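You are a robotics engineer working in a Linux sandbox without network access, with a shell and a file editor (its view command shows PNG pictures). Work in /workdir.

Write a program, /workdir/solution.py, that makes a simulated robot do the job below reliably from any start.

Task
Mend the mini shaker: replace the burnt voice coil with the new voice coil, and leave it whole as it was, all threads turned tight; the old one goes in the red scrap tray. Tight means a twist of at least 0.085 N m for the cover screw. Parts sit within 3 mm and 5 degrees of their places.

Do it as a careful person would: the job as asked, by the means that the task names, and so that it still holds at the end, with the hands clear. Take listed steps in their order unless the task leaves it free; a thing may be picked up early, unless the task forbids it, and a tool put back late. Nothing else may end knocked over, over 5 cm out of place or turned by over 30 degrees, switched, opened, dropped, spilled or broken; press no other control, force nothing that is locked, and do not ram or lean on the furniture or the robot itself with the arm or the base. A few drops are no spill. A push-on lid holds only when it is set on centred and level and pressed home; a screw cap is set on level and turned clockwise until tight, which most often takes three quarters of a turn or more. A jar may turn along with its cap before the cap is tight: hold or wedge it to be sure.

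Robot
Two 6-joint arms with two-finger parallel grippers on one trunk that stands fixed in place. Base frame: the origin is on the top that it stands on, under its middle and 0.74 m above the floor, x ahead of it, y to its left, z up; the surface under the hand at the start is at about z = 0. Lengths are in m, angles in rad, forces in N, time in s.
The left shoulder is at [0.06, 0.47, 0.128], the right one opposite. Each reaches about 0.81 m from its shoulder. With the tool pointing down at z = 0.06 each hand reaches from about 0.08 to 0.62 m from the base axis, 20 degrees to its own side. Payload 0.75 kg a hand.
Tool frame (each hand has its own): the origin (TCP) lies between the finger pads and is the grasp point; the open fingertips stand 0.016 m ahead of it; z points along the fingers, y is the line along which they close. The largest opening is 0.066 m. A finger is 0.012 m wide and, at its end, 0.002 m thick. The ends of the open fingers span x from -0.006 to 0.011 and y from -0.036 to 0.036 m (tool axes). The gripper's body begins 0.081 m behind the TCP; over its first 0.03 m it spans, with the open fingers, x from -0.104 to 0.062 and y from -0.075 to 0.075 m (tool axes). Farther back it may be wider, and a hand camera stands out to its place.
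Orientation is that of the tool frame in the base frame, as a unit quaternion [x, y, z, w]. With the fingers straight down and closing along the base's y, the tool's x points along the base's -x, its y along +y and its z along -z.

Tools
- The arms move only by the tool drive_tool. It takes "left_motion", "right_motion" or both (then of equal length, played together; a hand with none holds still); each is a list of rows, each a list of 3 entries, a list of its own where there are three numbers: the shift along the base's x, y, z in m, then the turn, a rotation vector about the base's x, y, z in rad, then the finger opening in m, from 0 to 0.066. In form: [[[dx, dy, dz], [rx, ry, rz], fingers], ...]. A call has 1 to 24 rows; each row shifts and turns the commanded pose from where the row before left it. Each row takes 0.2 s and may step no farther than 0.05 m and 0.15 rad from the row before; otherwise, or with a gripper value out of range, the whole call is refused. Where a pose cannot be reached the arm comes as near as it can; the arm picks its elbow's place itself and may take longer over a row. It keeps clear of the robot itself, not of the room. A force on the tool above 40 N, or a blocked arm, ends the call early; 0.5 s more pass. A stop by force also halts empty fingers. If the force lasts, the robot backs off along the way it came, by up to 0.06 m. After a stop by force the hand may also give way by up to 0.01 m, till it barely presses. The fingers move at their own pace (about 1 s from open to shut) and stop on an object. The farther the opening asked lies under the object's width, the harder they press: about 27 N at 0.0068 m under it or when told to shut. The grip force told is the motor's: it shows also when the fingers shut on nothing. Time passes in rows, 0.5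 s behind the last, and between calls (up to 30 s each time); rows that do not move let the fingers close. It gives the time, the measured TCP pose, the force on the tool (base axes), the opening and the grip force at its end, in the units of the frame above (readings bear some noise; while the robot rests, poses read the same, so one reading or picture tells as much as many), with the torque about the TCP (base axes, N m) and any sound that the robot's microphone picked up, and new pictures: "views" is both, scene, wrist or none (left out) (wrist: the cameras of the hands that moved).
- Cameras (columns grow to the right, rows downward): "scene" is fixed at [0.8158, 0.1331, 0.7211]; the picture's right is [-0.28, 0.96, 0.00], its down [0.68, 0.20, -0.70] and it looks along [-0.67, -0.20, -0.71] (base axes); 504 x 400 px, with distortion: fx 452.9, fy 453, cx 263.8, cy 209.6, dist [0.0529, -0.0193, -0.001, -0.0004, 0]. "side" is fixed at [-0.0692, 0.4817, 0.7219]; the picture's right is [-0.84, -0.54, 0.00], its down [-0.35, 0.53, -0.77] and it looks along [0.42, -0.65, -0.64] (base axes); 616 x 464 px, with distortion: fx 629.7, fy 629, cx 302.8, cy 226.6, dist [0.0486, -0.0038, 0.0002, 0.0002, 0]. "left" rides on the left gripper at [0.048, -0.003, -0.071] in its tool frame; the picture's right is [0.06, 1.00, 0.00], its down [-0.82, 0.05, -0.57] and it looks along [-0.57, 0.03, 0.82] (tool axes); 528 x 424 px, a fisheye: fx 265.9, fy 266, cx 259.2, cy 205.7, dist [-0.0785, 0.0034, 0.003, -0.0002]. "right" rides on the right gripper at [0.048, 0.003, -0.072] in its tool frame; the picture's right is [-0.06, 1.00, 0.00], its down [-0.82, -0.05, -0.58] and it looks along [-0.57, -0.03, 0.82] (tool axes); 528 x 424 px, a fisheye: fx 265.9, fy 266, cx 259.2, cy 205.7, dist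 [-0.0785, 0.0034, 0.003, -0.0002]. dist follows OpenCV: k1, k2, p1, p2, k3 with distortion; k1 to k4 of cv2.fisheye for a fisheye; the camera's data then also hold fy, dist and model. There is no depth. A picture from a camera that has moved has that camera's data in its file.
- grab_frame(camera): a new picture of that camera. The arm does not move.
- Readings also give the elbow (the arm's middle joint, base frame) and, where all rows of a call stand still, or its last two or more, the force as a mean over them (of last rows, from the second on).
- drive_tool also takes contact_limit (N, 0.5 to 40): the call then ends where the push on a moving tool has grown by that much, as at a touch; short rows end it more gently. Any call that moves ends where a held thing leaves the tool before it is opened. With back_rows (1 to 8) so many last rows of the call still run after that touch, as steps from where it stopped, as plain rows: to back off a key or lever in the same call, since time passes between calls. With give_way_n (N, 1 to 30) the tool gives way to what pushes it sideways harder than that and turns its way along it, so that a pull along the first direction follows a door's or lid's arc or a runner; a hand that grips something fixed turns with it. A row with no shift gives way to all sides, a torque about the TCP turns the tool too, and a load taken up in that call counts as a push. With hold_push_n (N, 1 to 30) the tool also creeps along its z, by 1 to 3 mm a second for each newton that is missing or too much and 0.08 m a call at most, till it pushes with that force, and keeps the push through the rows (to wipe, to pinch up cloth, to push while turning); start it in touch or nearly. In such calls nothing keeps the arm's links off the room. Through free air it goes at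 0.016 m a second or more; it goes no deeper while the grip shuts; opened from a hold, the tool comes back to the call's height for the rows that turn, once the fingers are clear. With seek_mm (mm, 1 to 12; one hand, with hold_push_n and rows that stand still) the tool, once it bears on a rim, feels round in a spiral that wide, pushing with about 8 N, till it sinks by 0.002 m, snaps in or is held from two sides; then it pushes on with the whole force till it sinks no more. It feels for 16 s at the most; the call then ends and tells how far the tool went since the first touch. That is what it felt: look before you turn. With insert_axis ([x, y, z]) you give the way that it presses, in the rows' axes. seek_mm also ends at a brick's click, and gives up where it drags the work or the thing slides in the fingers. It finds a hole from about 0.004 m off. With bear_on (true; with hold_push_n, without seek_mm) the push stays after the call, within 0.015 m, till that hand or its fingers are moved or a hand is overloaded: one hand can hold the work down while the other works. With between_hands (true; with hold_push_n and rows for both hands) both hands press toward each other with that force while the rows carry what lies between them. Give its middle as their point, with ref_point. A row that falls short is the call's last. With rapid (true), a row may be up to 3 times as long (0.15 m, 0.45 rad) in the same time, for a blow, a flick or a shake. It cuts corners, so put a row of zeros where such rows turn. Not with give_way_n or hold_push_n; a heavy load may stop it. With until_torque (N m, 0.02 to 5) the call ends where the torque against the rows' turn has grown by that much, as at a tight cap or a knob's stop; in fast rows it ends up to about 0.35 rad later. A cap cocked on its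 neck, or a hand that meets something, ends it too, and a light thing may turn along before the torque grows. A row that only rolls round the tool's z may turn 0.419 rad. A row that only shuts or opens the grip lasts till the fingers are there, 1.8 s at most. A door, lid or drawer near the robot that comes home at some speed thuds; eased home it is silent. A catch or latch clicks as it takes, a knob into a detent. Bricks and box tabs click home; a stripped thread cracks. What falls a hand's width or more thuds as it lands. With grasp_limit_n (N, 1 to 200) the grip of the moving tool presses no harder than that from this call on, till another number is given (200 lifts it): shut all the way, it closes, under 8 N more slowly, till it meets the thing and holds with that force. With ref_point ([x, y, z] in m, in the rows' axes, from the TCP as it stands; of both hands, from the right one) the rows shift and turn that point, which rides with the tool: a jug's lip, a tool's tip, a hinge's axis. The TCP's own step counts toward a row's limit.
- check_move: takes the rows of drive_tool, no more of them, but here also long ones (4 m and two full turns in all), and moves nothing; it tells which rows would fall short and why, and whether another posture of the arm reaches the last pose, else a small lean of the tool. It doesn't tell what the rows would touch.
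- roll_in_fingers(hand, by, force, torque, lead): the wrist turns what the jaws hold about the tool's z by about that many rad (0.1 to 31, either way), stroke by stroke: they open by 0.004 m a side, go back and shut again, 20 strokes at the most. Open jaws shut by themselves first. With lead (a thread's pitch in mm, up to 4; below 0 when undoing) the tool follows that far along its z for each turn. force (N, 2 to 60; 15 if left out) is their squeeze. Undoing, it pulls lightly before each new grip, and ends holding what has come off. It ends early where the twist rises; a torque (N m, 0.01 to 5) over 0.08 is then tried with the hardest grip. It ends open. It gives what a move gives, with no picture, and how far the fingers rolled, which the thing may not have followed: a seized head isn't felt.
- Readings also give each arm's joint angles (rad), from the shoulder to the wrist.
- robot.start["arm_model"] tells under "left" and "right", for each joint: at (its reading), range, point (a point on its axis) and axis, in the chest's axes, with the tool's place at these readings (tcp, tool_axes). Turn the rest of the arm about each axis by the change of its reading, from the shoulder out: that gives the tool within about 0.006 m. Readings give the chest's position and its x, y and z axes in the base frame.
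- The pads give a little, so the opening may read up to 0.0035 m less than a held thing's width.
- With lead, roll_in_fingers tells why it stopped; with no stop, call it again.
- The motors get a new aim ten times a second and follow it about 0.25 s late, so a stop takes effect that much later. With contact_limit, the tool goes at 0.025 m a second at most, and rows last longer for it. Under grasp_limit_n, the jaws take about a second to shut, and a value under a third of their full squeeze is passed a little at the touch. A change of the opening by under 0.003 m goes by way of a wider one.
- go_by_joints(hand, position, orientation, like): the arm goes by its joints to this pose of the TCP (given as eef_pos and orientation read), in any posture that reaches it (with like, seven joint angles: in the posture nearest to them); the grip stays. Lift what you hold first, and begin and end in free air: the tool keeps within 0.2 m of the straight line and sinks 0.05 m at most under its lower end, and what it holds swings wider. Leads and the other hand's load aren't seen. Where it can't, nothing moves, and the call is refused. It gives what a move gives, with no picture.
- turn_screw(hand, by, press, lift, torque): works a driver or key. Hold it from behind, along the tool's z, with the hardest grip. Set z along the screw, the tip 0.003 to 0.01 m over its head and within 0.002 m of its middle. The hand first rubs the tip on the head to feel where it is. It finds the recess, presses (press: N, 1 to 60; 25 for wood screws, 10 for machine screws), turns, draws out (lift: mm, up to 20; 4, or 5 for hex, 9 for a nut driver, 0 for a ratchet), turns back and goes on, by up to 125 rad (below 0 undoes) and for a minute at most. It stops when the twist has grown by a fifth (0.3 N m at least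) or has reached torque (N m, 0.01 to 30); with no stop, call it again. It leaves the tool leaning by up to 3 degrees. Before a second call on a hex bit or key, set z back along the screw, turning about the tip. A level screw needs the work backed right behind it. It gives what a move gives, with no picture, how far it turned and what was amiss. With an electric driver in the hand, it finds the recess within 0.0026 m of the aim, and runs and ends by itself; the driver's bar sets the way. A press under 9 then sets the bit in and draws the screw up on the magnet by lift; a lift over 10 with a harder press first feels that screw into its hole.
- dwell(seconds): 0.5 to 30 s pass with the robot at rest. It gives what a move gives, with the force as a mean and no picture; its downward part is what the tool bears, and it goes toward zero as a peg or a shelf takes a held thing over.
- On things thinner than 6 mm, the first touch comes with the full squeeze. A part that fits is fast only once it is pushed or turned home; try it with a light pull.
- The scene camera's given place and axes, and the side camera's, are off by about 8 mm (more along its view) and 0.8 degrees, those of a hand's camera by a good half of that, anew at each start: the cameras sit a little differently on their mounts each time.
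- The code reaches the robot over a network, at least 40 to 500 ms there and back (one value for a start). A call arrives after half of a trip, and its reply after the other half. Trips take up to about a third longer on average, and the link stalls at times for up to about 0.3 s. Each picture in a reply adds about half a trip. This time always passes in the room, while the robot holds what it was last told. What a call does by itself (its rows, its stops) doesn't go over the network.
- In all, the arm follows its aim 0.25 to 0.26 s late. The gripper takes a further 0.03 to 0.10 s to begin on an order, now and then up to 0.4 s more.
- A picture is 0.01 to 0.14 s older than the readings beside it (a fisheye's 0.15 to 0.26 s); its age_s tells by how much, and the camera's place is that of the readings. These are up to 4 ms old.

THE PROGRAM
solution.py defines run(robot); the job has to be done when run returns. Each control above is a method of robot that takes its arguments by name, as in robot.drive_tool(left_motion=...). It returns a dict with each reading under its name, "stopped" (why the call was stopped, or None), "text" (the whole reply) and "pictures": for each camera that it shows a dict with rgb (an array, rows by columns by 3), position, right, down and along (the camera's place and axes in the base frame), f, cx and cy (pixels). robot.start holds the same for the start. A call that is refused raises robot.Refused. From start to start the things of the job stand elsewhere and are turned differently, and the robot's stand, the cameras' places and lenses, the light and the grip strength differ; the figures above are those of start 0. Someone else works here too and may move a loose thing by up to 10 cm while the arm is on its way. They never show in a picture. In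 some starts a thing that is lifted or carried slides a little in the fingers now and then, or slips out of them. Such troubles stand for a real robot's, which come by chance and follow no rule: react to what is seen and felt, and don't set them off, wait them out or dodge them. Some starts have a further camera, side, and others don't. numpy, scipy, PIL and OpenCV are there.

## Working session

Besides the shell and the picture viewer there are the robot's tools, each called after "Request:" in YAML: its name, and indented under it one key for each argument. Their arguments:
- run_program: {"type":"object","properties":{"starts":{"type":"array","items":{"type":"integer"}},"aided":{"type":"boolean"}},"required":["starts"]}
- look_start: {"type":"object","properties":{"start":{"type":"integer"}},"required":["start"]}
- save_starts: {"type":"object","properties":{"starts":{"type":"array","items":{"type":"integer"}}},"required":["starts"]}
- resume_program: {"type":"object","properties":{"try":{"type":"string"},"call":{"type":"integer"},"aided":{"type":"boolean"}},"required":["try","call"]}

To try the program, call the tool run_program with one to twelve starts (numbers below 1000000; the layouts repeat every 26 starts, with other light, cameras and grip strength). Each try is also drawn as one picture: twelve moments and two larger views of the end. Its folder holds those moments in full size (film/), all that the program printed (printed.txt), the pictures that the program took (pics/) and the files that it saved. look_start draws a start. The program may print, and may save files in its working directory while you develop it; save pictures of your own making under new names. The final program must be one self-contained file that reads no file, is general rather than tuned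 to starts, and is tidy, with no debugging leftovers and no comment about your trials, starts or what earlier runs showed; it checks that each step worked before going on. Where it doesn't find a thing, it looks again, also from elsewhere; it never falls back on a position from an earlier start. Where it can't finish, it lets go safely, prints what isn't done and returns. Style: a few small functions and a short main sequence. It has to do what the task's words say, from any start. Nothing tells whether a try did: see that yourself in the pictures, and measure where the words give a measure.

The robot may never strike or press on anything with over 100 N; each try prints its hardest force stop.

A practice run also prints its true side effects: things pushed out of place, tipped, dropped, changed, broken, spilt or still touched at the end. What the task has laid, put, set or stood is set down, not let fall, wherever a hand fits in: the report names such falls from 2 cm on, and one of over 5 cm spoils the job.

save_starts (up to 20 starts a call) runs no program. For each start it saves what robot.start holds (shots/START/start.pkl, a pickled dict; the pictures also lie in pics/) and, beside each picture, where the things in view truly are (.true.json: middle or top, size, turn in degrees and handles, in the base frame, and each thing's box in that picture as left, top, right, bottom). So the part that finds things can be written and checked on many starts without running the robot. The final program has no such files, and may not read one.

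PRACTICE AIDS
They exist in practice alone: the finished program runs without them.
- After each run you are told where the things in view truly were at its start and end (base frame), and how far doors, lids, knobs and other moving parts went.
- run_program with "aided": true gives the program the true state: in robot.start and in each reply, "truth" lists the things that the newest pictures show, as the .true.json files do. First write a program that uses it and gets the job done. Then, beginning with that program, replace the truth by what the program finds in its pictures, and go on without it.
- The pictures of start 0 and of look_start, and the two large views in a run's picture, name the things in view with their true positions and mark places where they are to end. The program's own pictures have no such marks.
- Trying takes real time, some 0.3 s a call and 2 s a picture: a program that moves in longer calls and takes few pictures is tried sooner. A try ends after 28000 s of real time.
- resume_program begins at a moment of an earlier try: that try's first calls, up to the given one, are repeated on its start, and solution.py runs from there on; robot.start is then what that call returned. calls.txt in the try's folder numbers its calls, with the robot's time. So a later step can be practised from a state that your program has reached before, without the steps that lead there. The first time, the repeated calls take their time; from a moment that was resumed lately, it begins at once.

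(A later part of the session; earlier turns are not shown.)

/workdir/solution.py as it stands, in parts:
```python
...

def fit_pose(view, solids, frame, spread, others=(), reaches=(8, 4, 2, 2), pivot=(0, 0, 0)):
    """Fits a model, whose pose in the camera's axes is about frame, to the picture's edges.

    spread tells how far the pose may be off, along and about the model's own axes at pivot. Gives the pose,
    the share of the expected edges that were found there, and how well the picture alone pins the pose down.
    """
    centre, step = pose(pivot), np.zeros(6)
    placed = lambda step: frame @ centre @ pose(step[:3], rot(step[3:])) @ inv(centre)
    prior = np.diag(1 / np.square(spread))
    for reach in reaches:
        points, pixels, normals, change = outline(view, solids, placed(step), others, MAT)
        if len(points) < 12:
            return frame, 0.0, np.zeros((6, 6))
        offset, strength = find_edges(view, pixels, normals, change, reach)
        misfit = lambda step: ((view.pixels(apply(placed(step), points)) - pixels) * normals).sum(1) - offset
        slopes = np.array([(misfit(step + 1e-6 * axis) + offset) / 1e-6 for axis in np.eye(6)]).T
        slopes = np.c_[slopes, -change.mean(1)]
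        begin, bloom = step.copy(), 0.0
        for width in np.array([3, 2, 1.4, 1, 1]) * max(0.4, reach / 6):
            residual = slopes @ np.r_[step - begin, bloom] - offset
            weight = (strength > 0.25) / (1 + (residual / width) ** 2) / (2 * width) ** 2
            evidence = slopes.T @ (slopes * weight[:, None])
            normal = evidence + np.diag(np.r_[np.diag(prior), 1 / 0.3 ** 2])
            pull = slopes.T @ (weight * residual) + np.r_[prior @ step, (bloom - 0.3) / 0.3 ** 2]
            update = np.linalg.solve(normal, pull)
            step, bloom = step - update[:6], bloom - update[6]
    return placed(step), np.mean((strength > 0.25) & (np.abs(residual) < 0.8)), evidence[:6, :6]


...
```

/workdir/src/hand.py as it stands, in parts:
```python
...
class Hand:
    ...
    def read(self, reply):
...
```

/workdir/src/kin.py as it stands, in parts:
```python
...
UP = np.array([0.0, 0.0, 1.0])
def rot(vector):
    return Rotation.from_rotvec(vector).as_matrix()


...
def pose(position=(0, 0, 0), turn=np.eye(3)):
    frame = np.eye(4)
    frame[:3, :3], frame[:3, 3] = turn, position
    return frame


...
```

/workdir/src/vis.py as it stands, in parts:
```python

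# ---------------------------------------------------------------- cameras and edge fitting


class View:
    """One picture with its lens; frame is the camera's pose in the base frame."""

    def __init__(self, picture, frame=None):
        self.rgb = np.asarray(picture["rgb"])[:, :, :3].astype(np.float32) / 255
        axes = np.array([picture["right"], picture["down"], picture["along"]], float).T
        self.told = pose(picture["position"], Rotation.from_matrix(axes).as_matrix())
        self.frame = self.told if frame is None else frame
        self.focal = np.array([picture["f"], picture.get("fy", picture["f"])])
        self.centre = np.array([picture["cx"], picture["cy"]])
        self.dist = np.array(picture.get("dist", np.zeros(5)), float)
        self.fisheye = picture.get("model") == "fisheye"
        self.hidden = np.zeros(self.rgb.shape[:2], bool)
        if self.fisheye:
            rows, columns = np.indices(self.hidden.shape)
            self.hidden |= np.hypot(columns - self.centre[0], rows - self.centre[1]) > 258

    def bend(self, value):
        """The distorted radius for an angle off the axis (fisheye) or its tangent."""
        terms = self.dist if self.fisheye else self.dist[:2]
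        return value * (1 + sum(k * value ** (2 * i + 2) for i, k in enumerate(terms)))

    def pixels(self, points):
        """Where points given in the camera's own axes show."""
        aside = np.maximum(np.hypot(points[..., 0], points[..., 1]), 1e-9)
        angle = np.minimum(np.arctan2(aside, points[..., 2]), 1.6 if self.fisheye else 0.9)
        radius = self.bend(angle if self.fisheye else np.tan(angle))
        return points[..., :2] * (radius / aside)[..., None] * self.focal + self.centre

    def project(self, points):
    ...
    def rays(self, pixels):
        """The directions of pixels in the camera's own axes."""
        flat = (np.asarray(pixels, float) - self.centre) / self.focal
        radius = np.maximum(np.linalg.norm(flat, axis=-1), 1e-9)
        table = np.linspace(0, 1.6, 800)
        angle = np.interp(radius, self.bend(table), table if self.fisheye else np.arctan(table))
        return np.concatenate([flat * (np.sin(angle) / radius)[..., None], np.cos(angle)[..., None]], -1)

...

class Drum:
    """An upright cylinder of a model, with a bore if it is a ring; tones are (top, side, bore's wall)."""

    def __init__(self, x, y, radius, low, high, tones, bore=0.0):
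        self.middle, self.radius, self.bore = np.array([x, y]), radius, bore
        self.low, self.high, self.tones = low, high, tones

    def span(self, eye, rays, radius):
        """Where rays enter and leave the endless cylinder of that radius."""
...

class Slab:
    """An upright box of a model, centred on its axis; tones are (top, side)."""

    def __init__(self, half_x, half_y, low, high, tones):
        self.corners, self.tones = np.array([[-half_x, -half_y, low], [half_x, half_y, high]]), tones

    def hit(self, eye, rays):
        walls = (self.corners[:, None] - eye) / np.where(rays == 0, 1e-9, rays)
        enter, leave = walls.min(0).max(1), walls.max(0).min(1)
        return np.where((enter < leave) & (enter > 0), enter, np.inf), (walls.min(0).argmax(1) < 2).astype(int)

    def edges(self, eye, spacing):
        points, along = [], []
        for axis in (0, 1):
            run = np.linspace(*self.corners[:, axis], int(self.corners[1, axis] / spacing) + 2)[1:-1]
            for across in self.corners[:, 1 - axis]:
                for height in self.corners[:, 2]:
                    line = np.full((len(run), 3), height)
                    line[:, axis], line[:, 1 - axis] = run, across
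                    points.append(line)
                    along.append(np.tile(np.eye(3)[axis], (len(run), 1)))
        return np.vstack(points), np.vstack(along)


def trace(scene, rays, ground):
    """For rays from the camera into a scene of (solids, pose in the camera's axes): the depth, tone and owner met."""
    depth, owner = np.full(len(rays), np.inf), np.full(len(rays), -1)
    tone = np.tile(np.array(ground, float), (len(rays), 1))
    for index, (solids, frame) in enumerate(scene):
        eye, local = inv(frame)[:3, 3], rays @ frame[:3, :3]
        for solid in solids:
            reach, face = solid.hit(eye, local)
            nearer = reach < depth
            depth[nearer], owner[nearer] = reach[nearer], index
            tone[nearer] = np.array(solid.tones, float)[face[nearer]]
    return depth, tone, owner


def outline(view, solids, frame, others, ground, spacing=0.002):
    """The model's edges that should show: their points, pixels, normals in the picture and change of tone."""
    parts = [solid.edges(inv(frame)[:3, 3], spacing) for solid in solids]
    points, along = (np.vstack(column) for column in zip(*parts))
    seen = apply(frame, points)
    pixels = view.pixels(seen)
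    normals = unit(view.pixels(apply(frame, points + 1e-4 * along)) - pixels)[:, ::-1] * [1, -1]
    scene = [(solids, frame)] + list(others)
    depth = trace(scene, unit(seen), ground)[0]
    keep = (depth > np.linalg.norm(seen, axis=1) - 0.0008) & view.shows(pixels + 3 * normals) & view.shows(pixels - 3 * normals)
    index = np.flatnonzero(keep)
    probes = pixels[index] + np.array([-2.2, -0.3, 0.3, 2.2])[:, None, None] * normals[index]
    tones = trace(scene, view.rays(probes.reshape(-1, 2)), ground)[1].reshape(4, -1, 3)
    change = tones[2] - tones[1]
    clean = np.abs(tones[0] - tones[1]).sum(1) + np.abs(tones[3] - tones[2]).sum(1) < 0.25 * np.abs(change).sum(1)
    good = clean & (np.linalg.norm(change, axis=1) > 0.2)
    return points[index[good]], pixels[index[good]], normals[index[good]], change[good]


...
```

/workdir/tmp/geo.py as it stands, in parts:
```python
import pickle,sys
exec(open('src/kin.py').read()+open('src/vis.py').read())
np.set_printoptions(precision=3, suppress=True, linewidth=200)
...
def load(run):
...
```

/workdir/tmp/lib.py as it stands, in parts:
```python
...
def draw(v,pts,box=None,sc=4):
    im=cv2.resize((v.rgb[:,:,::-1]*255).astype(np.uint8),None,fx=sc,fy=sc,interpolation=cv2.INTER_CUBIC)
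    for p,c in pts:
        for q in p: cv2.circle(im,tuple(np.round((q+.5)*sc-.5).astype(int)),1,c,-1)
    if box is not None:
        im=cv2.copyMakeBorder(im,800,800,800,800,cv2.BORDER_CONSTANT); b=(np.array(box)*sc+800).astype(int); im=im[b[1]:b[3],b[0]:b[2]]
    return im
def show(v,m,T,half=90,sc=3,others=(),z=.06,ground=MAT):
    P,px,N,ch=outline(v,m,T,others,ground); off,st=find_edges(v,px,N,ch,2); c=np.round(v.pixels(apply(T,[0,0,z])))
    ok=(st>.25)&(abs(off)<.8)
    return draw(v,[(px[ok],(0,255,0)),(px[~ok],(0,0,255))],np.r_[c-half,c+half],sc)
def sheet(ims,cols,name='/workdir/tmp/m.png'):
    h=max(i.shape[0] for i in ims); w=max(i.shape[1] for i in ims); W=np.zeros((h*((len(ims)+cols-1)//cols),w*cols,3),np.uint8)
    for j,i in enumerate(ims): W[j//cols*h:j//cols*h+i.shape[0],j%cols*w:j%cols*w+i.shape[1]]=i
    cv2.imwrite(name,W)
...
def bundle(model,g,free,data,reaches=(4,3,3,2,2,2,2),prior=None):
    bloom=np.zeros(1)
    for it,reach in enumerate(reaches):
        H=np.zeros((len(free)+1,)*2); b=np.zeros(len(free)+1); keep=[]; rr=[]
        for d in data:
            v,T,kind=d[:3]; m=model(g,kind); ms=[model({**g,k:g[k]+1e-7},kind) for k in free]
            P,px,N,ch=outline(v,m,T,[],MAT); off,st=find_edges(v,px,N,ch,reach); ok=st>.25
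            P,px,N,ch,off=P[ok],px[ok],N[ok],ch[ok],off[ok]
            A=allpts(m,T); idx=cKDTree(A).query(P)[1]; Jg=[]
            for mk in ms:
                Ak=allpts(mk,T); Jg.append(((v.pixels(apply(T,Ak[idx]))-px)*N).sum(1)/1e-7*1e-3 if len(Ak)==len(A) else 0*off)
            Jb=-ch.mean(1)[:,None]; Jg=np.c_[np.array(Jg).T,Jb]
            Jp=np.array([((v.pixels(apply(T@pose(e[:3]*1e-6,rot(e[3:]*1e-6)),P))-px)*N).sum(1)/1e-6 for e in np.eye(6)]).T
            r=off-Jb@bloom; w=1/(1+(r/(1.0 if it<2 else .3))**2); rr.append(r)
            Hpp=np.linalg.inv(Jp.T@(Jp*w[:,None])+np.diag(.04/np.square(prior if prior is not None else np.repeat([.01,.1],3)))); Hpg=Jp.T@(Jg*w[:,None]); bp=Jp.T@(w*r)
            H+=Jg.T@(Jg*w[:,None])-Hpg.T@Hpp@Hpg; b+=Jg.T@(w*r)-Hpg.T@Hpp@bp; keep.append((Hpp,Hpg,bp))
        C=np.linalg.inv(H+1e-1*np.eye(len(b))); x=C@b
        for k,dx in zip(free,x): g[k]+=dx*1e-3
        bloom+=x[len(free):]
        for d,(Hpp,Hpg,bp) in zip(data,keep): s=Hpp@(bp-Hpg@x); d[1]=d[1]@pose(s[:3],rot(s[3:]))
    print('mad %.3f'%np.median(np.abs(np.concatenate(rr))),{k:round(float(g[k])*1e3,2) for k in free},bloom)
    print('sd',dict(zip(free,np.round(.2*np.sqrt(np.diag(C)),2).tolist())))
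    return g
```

View /workdir/tmp/m.png

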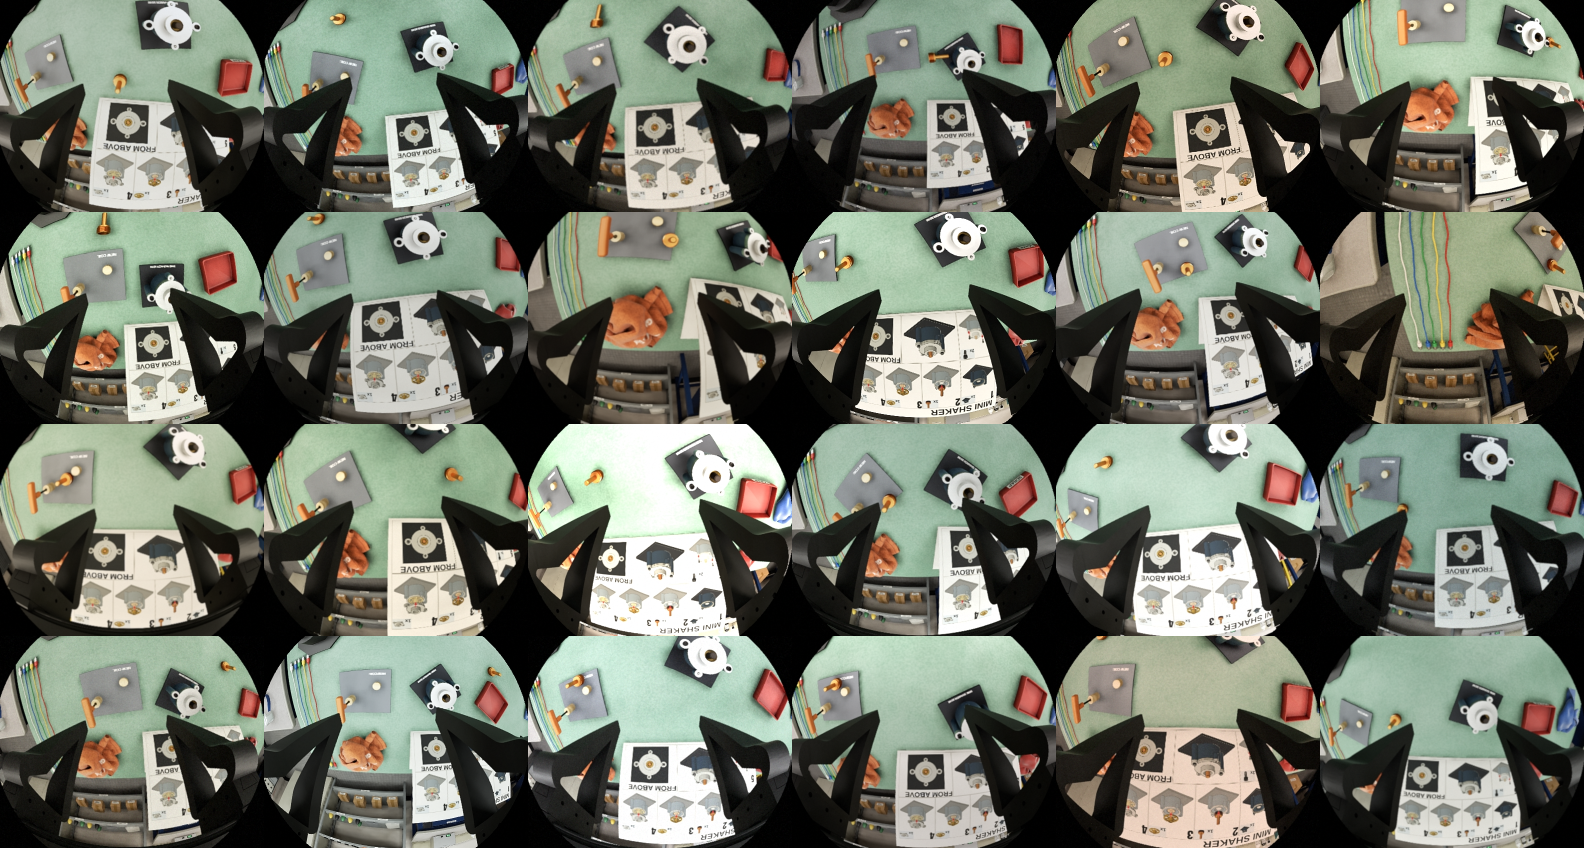

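```bash
cd /workdir && mkdir -p old && cp src/*.py old/ && python3 - <<'EOF'
s=open('src/vis.py').read()
s=s.replace('''# ---------------------------------------------------------------- cameras and edge fitting


class View:
    """One picture with its lens; frame is the camera's pose in the base frame."""

    def __init__(self, picture, frame=None):
        self.rgb = np.asarray(picture["rgb"])[:, :, :3].astype(np.float32) / 255
        axes = np.array([picture["right"], picture["down"], picture["along"]], float).T
        self.told = pose(picture["position"], Rotation.from_matrix(axes).as_matrix())
        self.frame = self.told if frame is None else frame
        self.focal = np.array([picture["f"], picture.get("fy", picture["f"])])
        self.centre = np.array([picture["cx"], picture["cy"]])
        self.dist = np.array(picture.get("dist", np.zeros(5)), float)
        self.fisheye = picture.get("model") == "fisheye"
        self.hidden = np.zeros(self.rgb.shape[:2], bool)
        if self.fisheye:
            rows, columns = np.indices(self.hidden.shape)
            self.hidden |= np.hypot(columns - self.centre[0], rows - self.centre[1]) > 258

    def bend(self, value):
        """The distorted radius for an angle off the axis (fisheye) or its tangent."""
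        terms = self.dist if self.fisheye else self.dist[:2]
        return value * (1 + sum(k * value ** (2 * i + 2) for i, k in enumerate(terms)))

    def pixels(self, points):
        """Where points given in the camera's own axes show."""
        aside = np.maximum(np.hypot(points[..., 0], points[..., 1]), 1e-9)
        angle = np.minimum(np.arctan2(aside, points[..., 2]), 1.6 if self.fisheye else 0.9)
        radius = self.bend(angle if self.fisheye else np.tan(angle))
        return points[..., :2] * (radius / aside)[..., None] * self.focal + self.centre
''','''# ---------------------------------------------------------------- pictures

MAT = (0.55, 0.65, 0.55)  # every picture is scaled so that the bench mat has this colour


def mat_colour(rgb):
    lit = rgb[rgb[..., 1] > 0.2]
    green = lit[:, 1] / np.maximum(lit[:, ::2].max(1), 0.05)
    return np.median(lit[np.abs(green - np.percentile(green, 85)) < 0.04], axis=0)


class View:
    """One picture of a hand's fisheye camera; frame is the camera's pose in the base frame."""

    def __init__(self, picture):
        raw = np.asarray(picture["rgb"])[:, :, :3].astype(np.float32) / 255
        self.rgb = raw * (MAT / mat_colour(cv2.blur(raw, (5, 5))[::3, ::3])).astype(np.float32)
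        self.glare = (raw[..., 1] > 0.97) & (raw.min(2) > 0.8)
        axes = np.array([picture["right"], picture["down"], picture["along"]], float).T
        self.frame = self.told = pose(picture["position"], Rotation.from_matrix(axes).as_matrix())
        self.focal = np.array([picture["f"], picture.get("fy", picture["f"])])
        self.centre = np.array([picture["cx"], picture["cy"]])
        self.dist = np.array(picture.get("dist", np.zeros(4)), float)
        rows, columns = np.indices(self.glare.shape)
        self.hidden = np.hypot(columns - self.centre[0], rows - self.centre[1]) > 0.97 * self.focal[0]

    def bend(self, angle):
        return angle * (1 + sum(k * angle ** (2 * i + 2) for i, k in enumerate(self.dist)))

    def pixels(self, points):
        """Where points given in the camera's own axes show."""
        aside = np.maximum(np.hypot(points[..., 0], points[..., 1]), 1e-9)
        radius = self.bend(np.minimum(np.arctan2(aside, points[..., 2]), 1.6))
        return points[..., :2] * (radius / aside)[..., None] * self.focal + self.centre
''')
s=s.replace("angle = np.interp(radius, self.bend(table), table if self.fisheye else np.arctan(table))","angle = np.interp(radius, self.bend(table), table)")
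a=s.index("class Slab:"); b=s.index("def trace(")
s=s[:a]+'''class Slab:
    """An upright box of a model; tones are (top, side)."""

    def __init__(self, x, y, half_x, half_y, low, high, tones, yaw=0.0):
        self.corners = np.array([[x - half_x, y - half_y, low], [x + half_x, y + half_y, high]])
        self.tones, self.turn = tones, rot(UP * yaw)

    def hit(self, eye, rays):
        rays = rays @ self.turn
        walls = (self.corners[:, None] - eye @ self.turn) / np.where(rays == 0, 1e-9, rays)
        enter, leave = walls.min(0).max(1), walls.max(0).min(1)
        return np.where((enter < leave) & (enter > 0), enter, np.inf), (walls.min(0).argmax(1) < 2).astype(int)

    def edges(self, eye, spacing):
        points, along = [], []
        for axis in (0, 1):
            ends = self.corners[:, axis]
            run = np.linspace(*ends, int((ends[1] - ends[0]) / spacing / 2) + 2)[1:-1]
            for across in self.corners[:, 1 - axis]:
                for height in self.corners[:, 2]:
                    line = np.full((len(run), 3), height)
                    line[:, axis], line[:, 1 - axis] = run, across
                    points.append(line)
                    along.append(np.tile(np.eye(3)[axis], (len(run), 1)))
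        return np.vstack(points) @ self.turn.T, np.vstack(along) @ self.turn.T


'''+s[b:]
s=s.replace("def trace(scene, rays, ground):","def trace(scene, rays):").replace("np.array(ground, float)","MAT").replace("def outline(view, solids, frame, others, ground, spacing=0.002):","def outline(view, solids, frame, others, spacing=0.002):").replace(", ground)",")")
m=open('src/models.py').read()
fit=m[m.index("def fit_pose"):].replace("others, MAT)","others)")
s=s.replace("class Drum:","# ---------------------------------------------------------------- models and their fit to a picture\n\n\nclass Drum:")
open('src/vis.py','w').write(s+"\n\n"+fit)
EOF
cat > src/models.py <<'EOF'


# ---------------------------------------------------------------- the things of the job

WHITE, PALE, BLACK, VOID = (.88, .88, .88), (.55, .62, .55), (.19, .18, .19), (.05, .05, .05)
SLATE, NAVY, STEEL, RED = (.35, .42, .5), (.11, .16, .18), (.78, .76, .74), (.62, .2, .19)
BRASS, DULL_BRASS, COPPER, DULL_COPPER = (.8, .63, .23), (.47, .32, .08), (.86, .58, .24), (.42, .22, .05)
BURNT, SOOT = (.2, .15, .13), (.1, .08, .06)
SCREW_X, DOWEL_Y, SIDES = 0.044, 0.041, (1, -1)

# The shaker's parts are modelled where they sit in it: z from the bench up, x along the line of the screws.
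BODY = [Slab(0, 0, 0.0601, 0.0601, 0, 0.0083, (BLACK, BLACK)),
        Drum(0, 0, 0.036, 0.008, 0.062, (SLATE, NAVY, VOID), 0.018),
        Drum(0, 0, 0.0362, 0.062, 0.067, (STEEL, NAVY, SOOT), 0.0307),
        Drum(0, 0, 0.0181, 0.008, 0.043, (VOID, VOID)), Drum(0, 0, 0.0108, 0.043, 0.058, (STEEL, VOID))]
BODY += [Drum(s * SCREW_X, 0, 0.0085, 0.008, 0.067, (SLATE, NAVY, VOID), 0.003) for s in SIDES]
BODY += [Drum(s * SCREW_X, 0, 0.0031, 0.008, 0.06, (VOID, VOID)) for s in SIDES]
BODY += [Drum(0, s * DOWEL_Y, 0.007, 0.047, 0.067, (SLATE, NAVY)) for s in SIDES]
COVER = [Drum(0, 0, 0.0361, 0.067, 0.075, (WHITE, PALE, PALE), 0.0113),
         Drum(0, 0, 0.018, 0.075, 0.091, (WHITE, WHITE, BLACK), 0.0113)]
COVER += [Drum(s * SCREW_X, 0, 0.00925, 0.067, 0.075, (WHITE, PALE)) for s in SIDES]
COVER += [Drum(0, s * DOWEL_Y, 0.0071, 0.067, 0.073, (WHITE, PALE)) for s in SIDES]
RING = [Drum(0, 0, 0.0291, 0.062, 0.0668, (BRASS, DULL_BRASS, DULL_BRASS), 0.0239),
        Drum(0, 0, 0.0101, 0.062, 0.0823, (BRASS, DULL_BRASS, SOOT), 0.0067)]
RING += [Slab(0.017, 0, 0.0075, 0.003, 0.062, 0.0665, (BRASS, DULL_BRASS), k * np.pi / 3) for k in range(6)]
TRAY = [Slab(0, 0, 0.07, 0.055, 0, 0.004, (RED, RED))]
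TRAY += [Slab(s * 0.0675, 0, 0.0025, 0.055, 0, 0.03, (RED, RED)) for s in SIDES]
TRAY += [Slab(0, s * 0.0525, 0.07, 0.0025, 0, 0.03, (RED, RED)) for s in SIDES]


def coil(light, dark):
    return [Drum(0, 0, 0.0162, 0.0455, 0.058, (light, dark)), Drum(0, 0, 0.0145, 0.058, 0.0625, (light, light)),
            Drum(0, 0, 0.0059, 0.0625, 0.103, (light, dark))]


def screw(side, rise=0.0):
    return [Drum(side * SCREW_X, 0, 0.0048, 0.075 + rise, 0.0805 + rise, (VOID, VOID)),
            Drum(side * SCREW_X, 0, 0.003, 0.06 + rise, 0.075 + rise, (VOID, VOID))]


def hue(rgb):
    """0 for red, 1 for yellow; and how strong that colour is."""
    red, green, blue = np.moveaxis(np.asarray(rgb), -1, 0)
    return (green - blue) / np.maximum(red - blue, 1e-3), (red - blue) / (red + blue + 0.1)


def warm(least, most):
    def test(rgb):
        shade, strength = hue(rgb)
        return (shade > least) & (shade < most) & (strength > 0.3)
    return test


def dark(rgb):
    return np.max(rgb, axis=-1) < 0.3


def white(rgb):
    return (np.min(rgb, axis=-1) > 0.62) & (rgb[..., 1] < 1.07 * np.maximum(rgb[..., 0], rgb[..., 2]))
EOF
cat > tmp/tones.py <<'EOF'
exec(open('/workdir/tmp/lib.py').read())
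ims=[]
def masks(v):
    rgb=cv2.blur(v.rgb,(3,3)); r=rgb/MAT; dev=r.max(2)/np.maximum(r.min(2),.01); b=r[...,1]
    mat=(dev<1.1)&(b>.45)|v.glare; fl=mat|((dev<1.3)&(b>.45)&(b<1))
    o=np.zeros(rgb.shape); o[fl]=(.4,.4,.4); o[mat]=(0,.6,0); o[white(rgb)]=1; o[dark(rgb)]=(.3,0,0)
    o[warm(.33,.9)(rgb)]=(0,.7,1); o[warm(-.3,.2)(rgb)]=(0,0,1); o[warm(.62,.95)(rgb)]=(0,1,1)
    return (o*255).astype(np.uint8)
for s in map(int,sys.argv[1:]):
    st=pickle.load(open(f'shots/{s}/start.pkl','rb')); v=View(st['pictures']['right'])
    ims+=[(np.clip(v.rgb[:260,:,::-1],0,1)*255).astype(np.uint8),masks(v)[:260]]
sheet([cv2.resize(i,None,fx=.75,fy=.75,interpolation=cv2.INTER_AREA) for i in ims],4)
EOF
sed -i 's/v=View(last\[.reply.\]\[.pictures.\]\[e\[.side.\]\],e\[.view.\]);/v=View(last["reply"]["pictures"][e["side"]]); v.frame=e["view"];/; s/,\[\],MAT)/,[])/; s/others,ground)/others)/; s/,ground=MAT//; s/(v.rgb\[:,:,::-1\]\*255)/(v.rgb[:,:,::-1].clip(0,1)*255)/' tmp/lib.py; python3 tmp/tones.py 1 3 8 10 12 14 16 19 20 22 2 11
```

```text
(no output)
```

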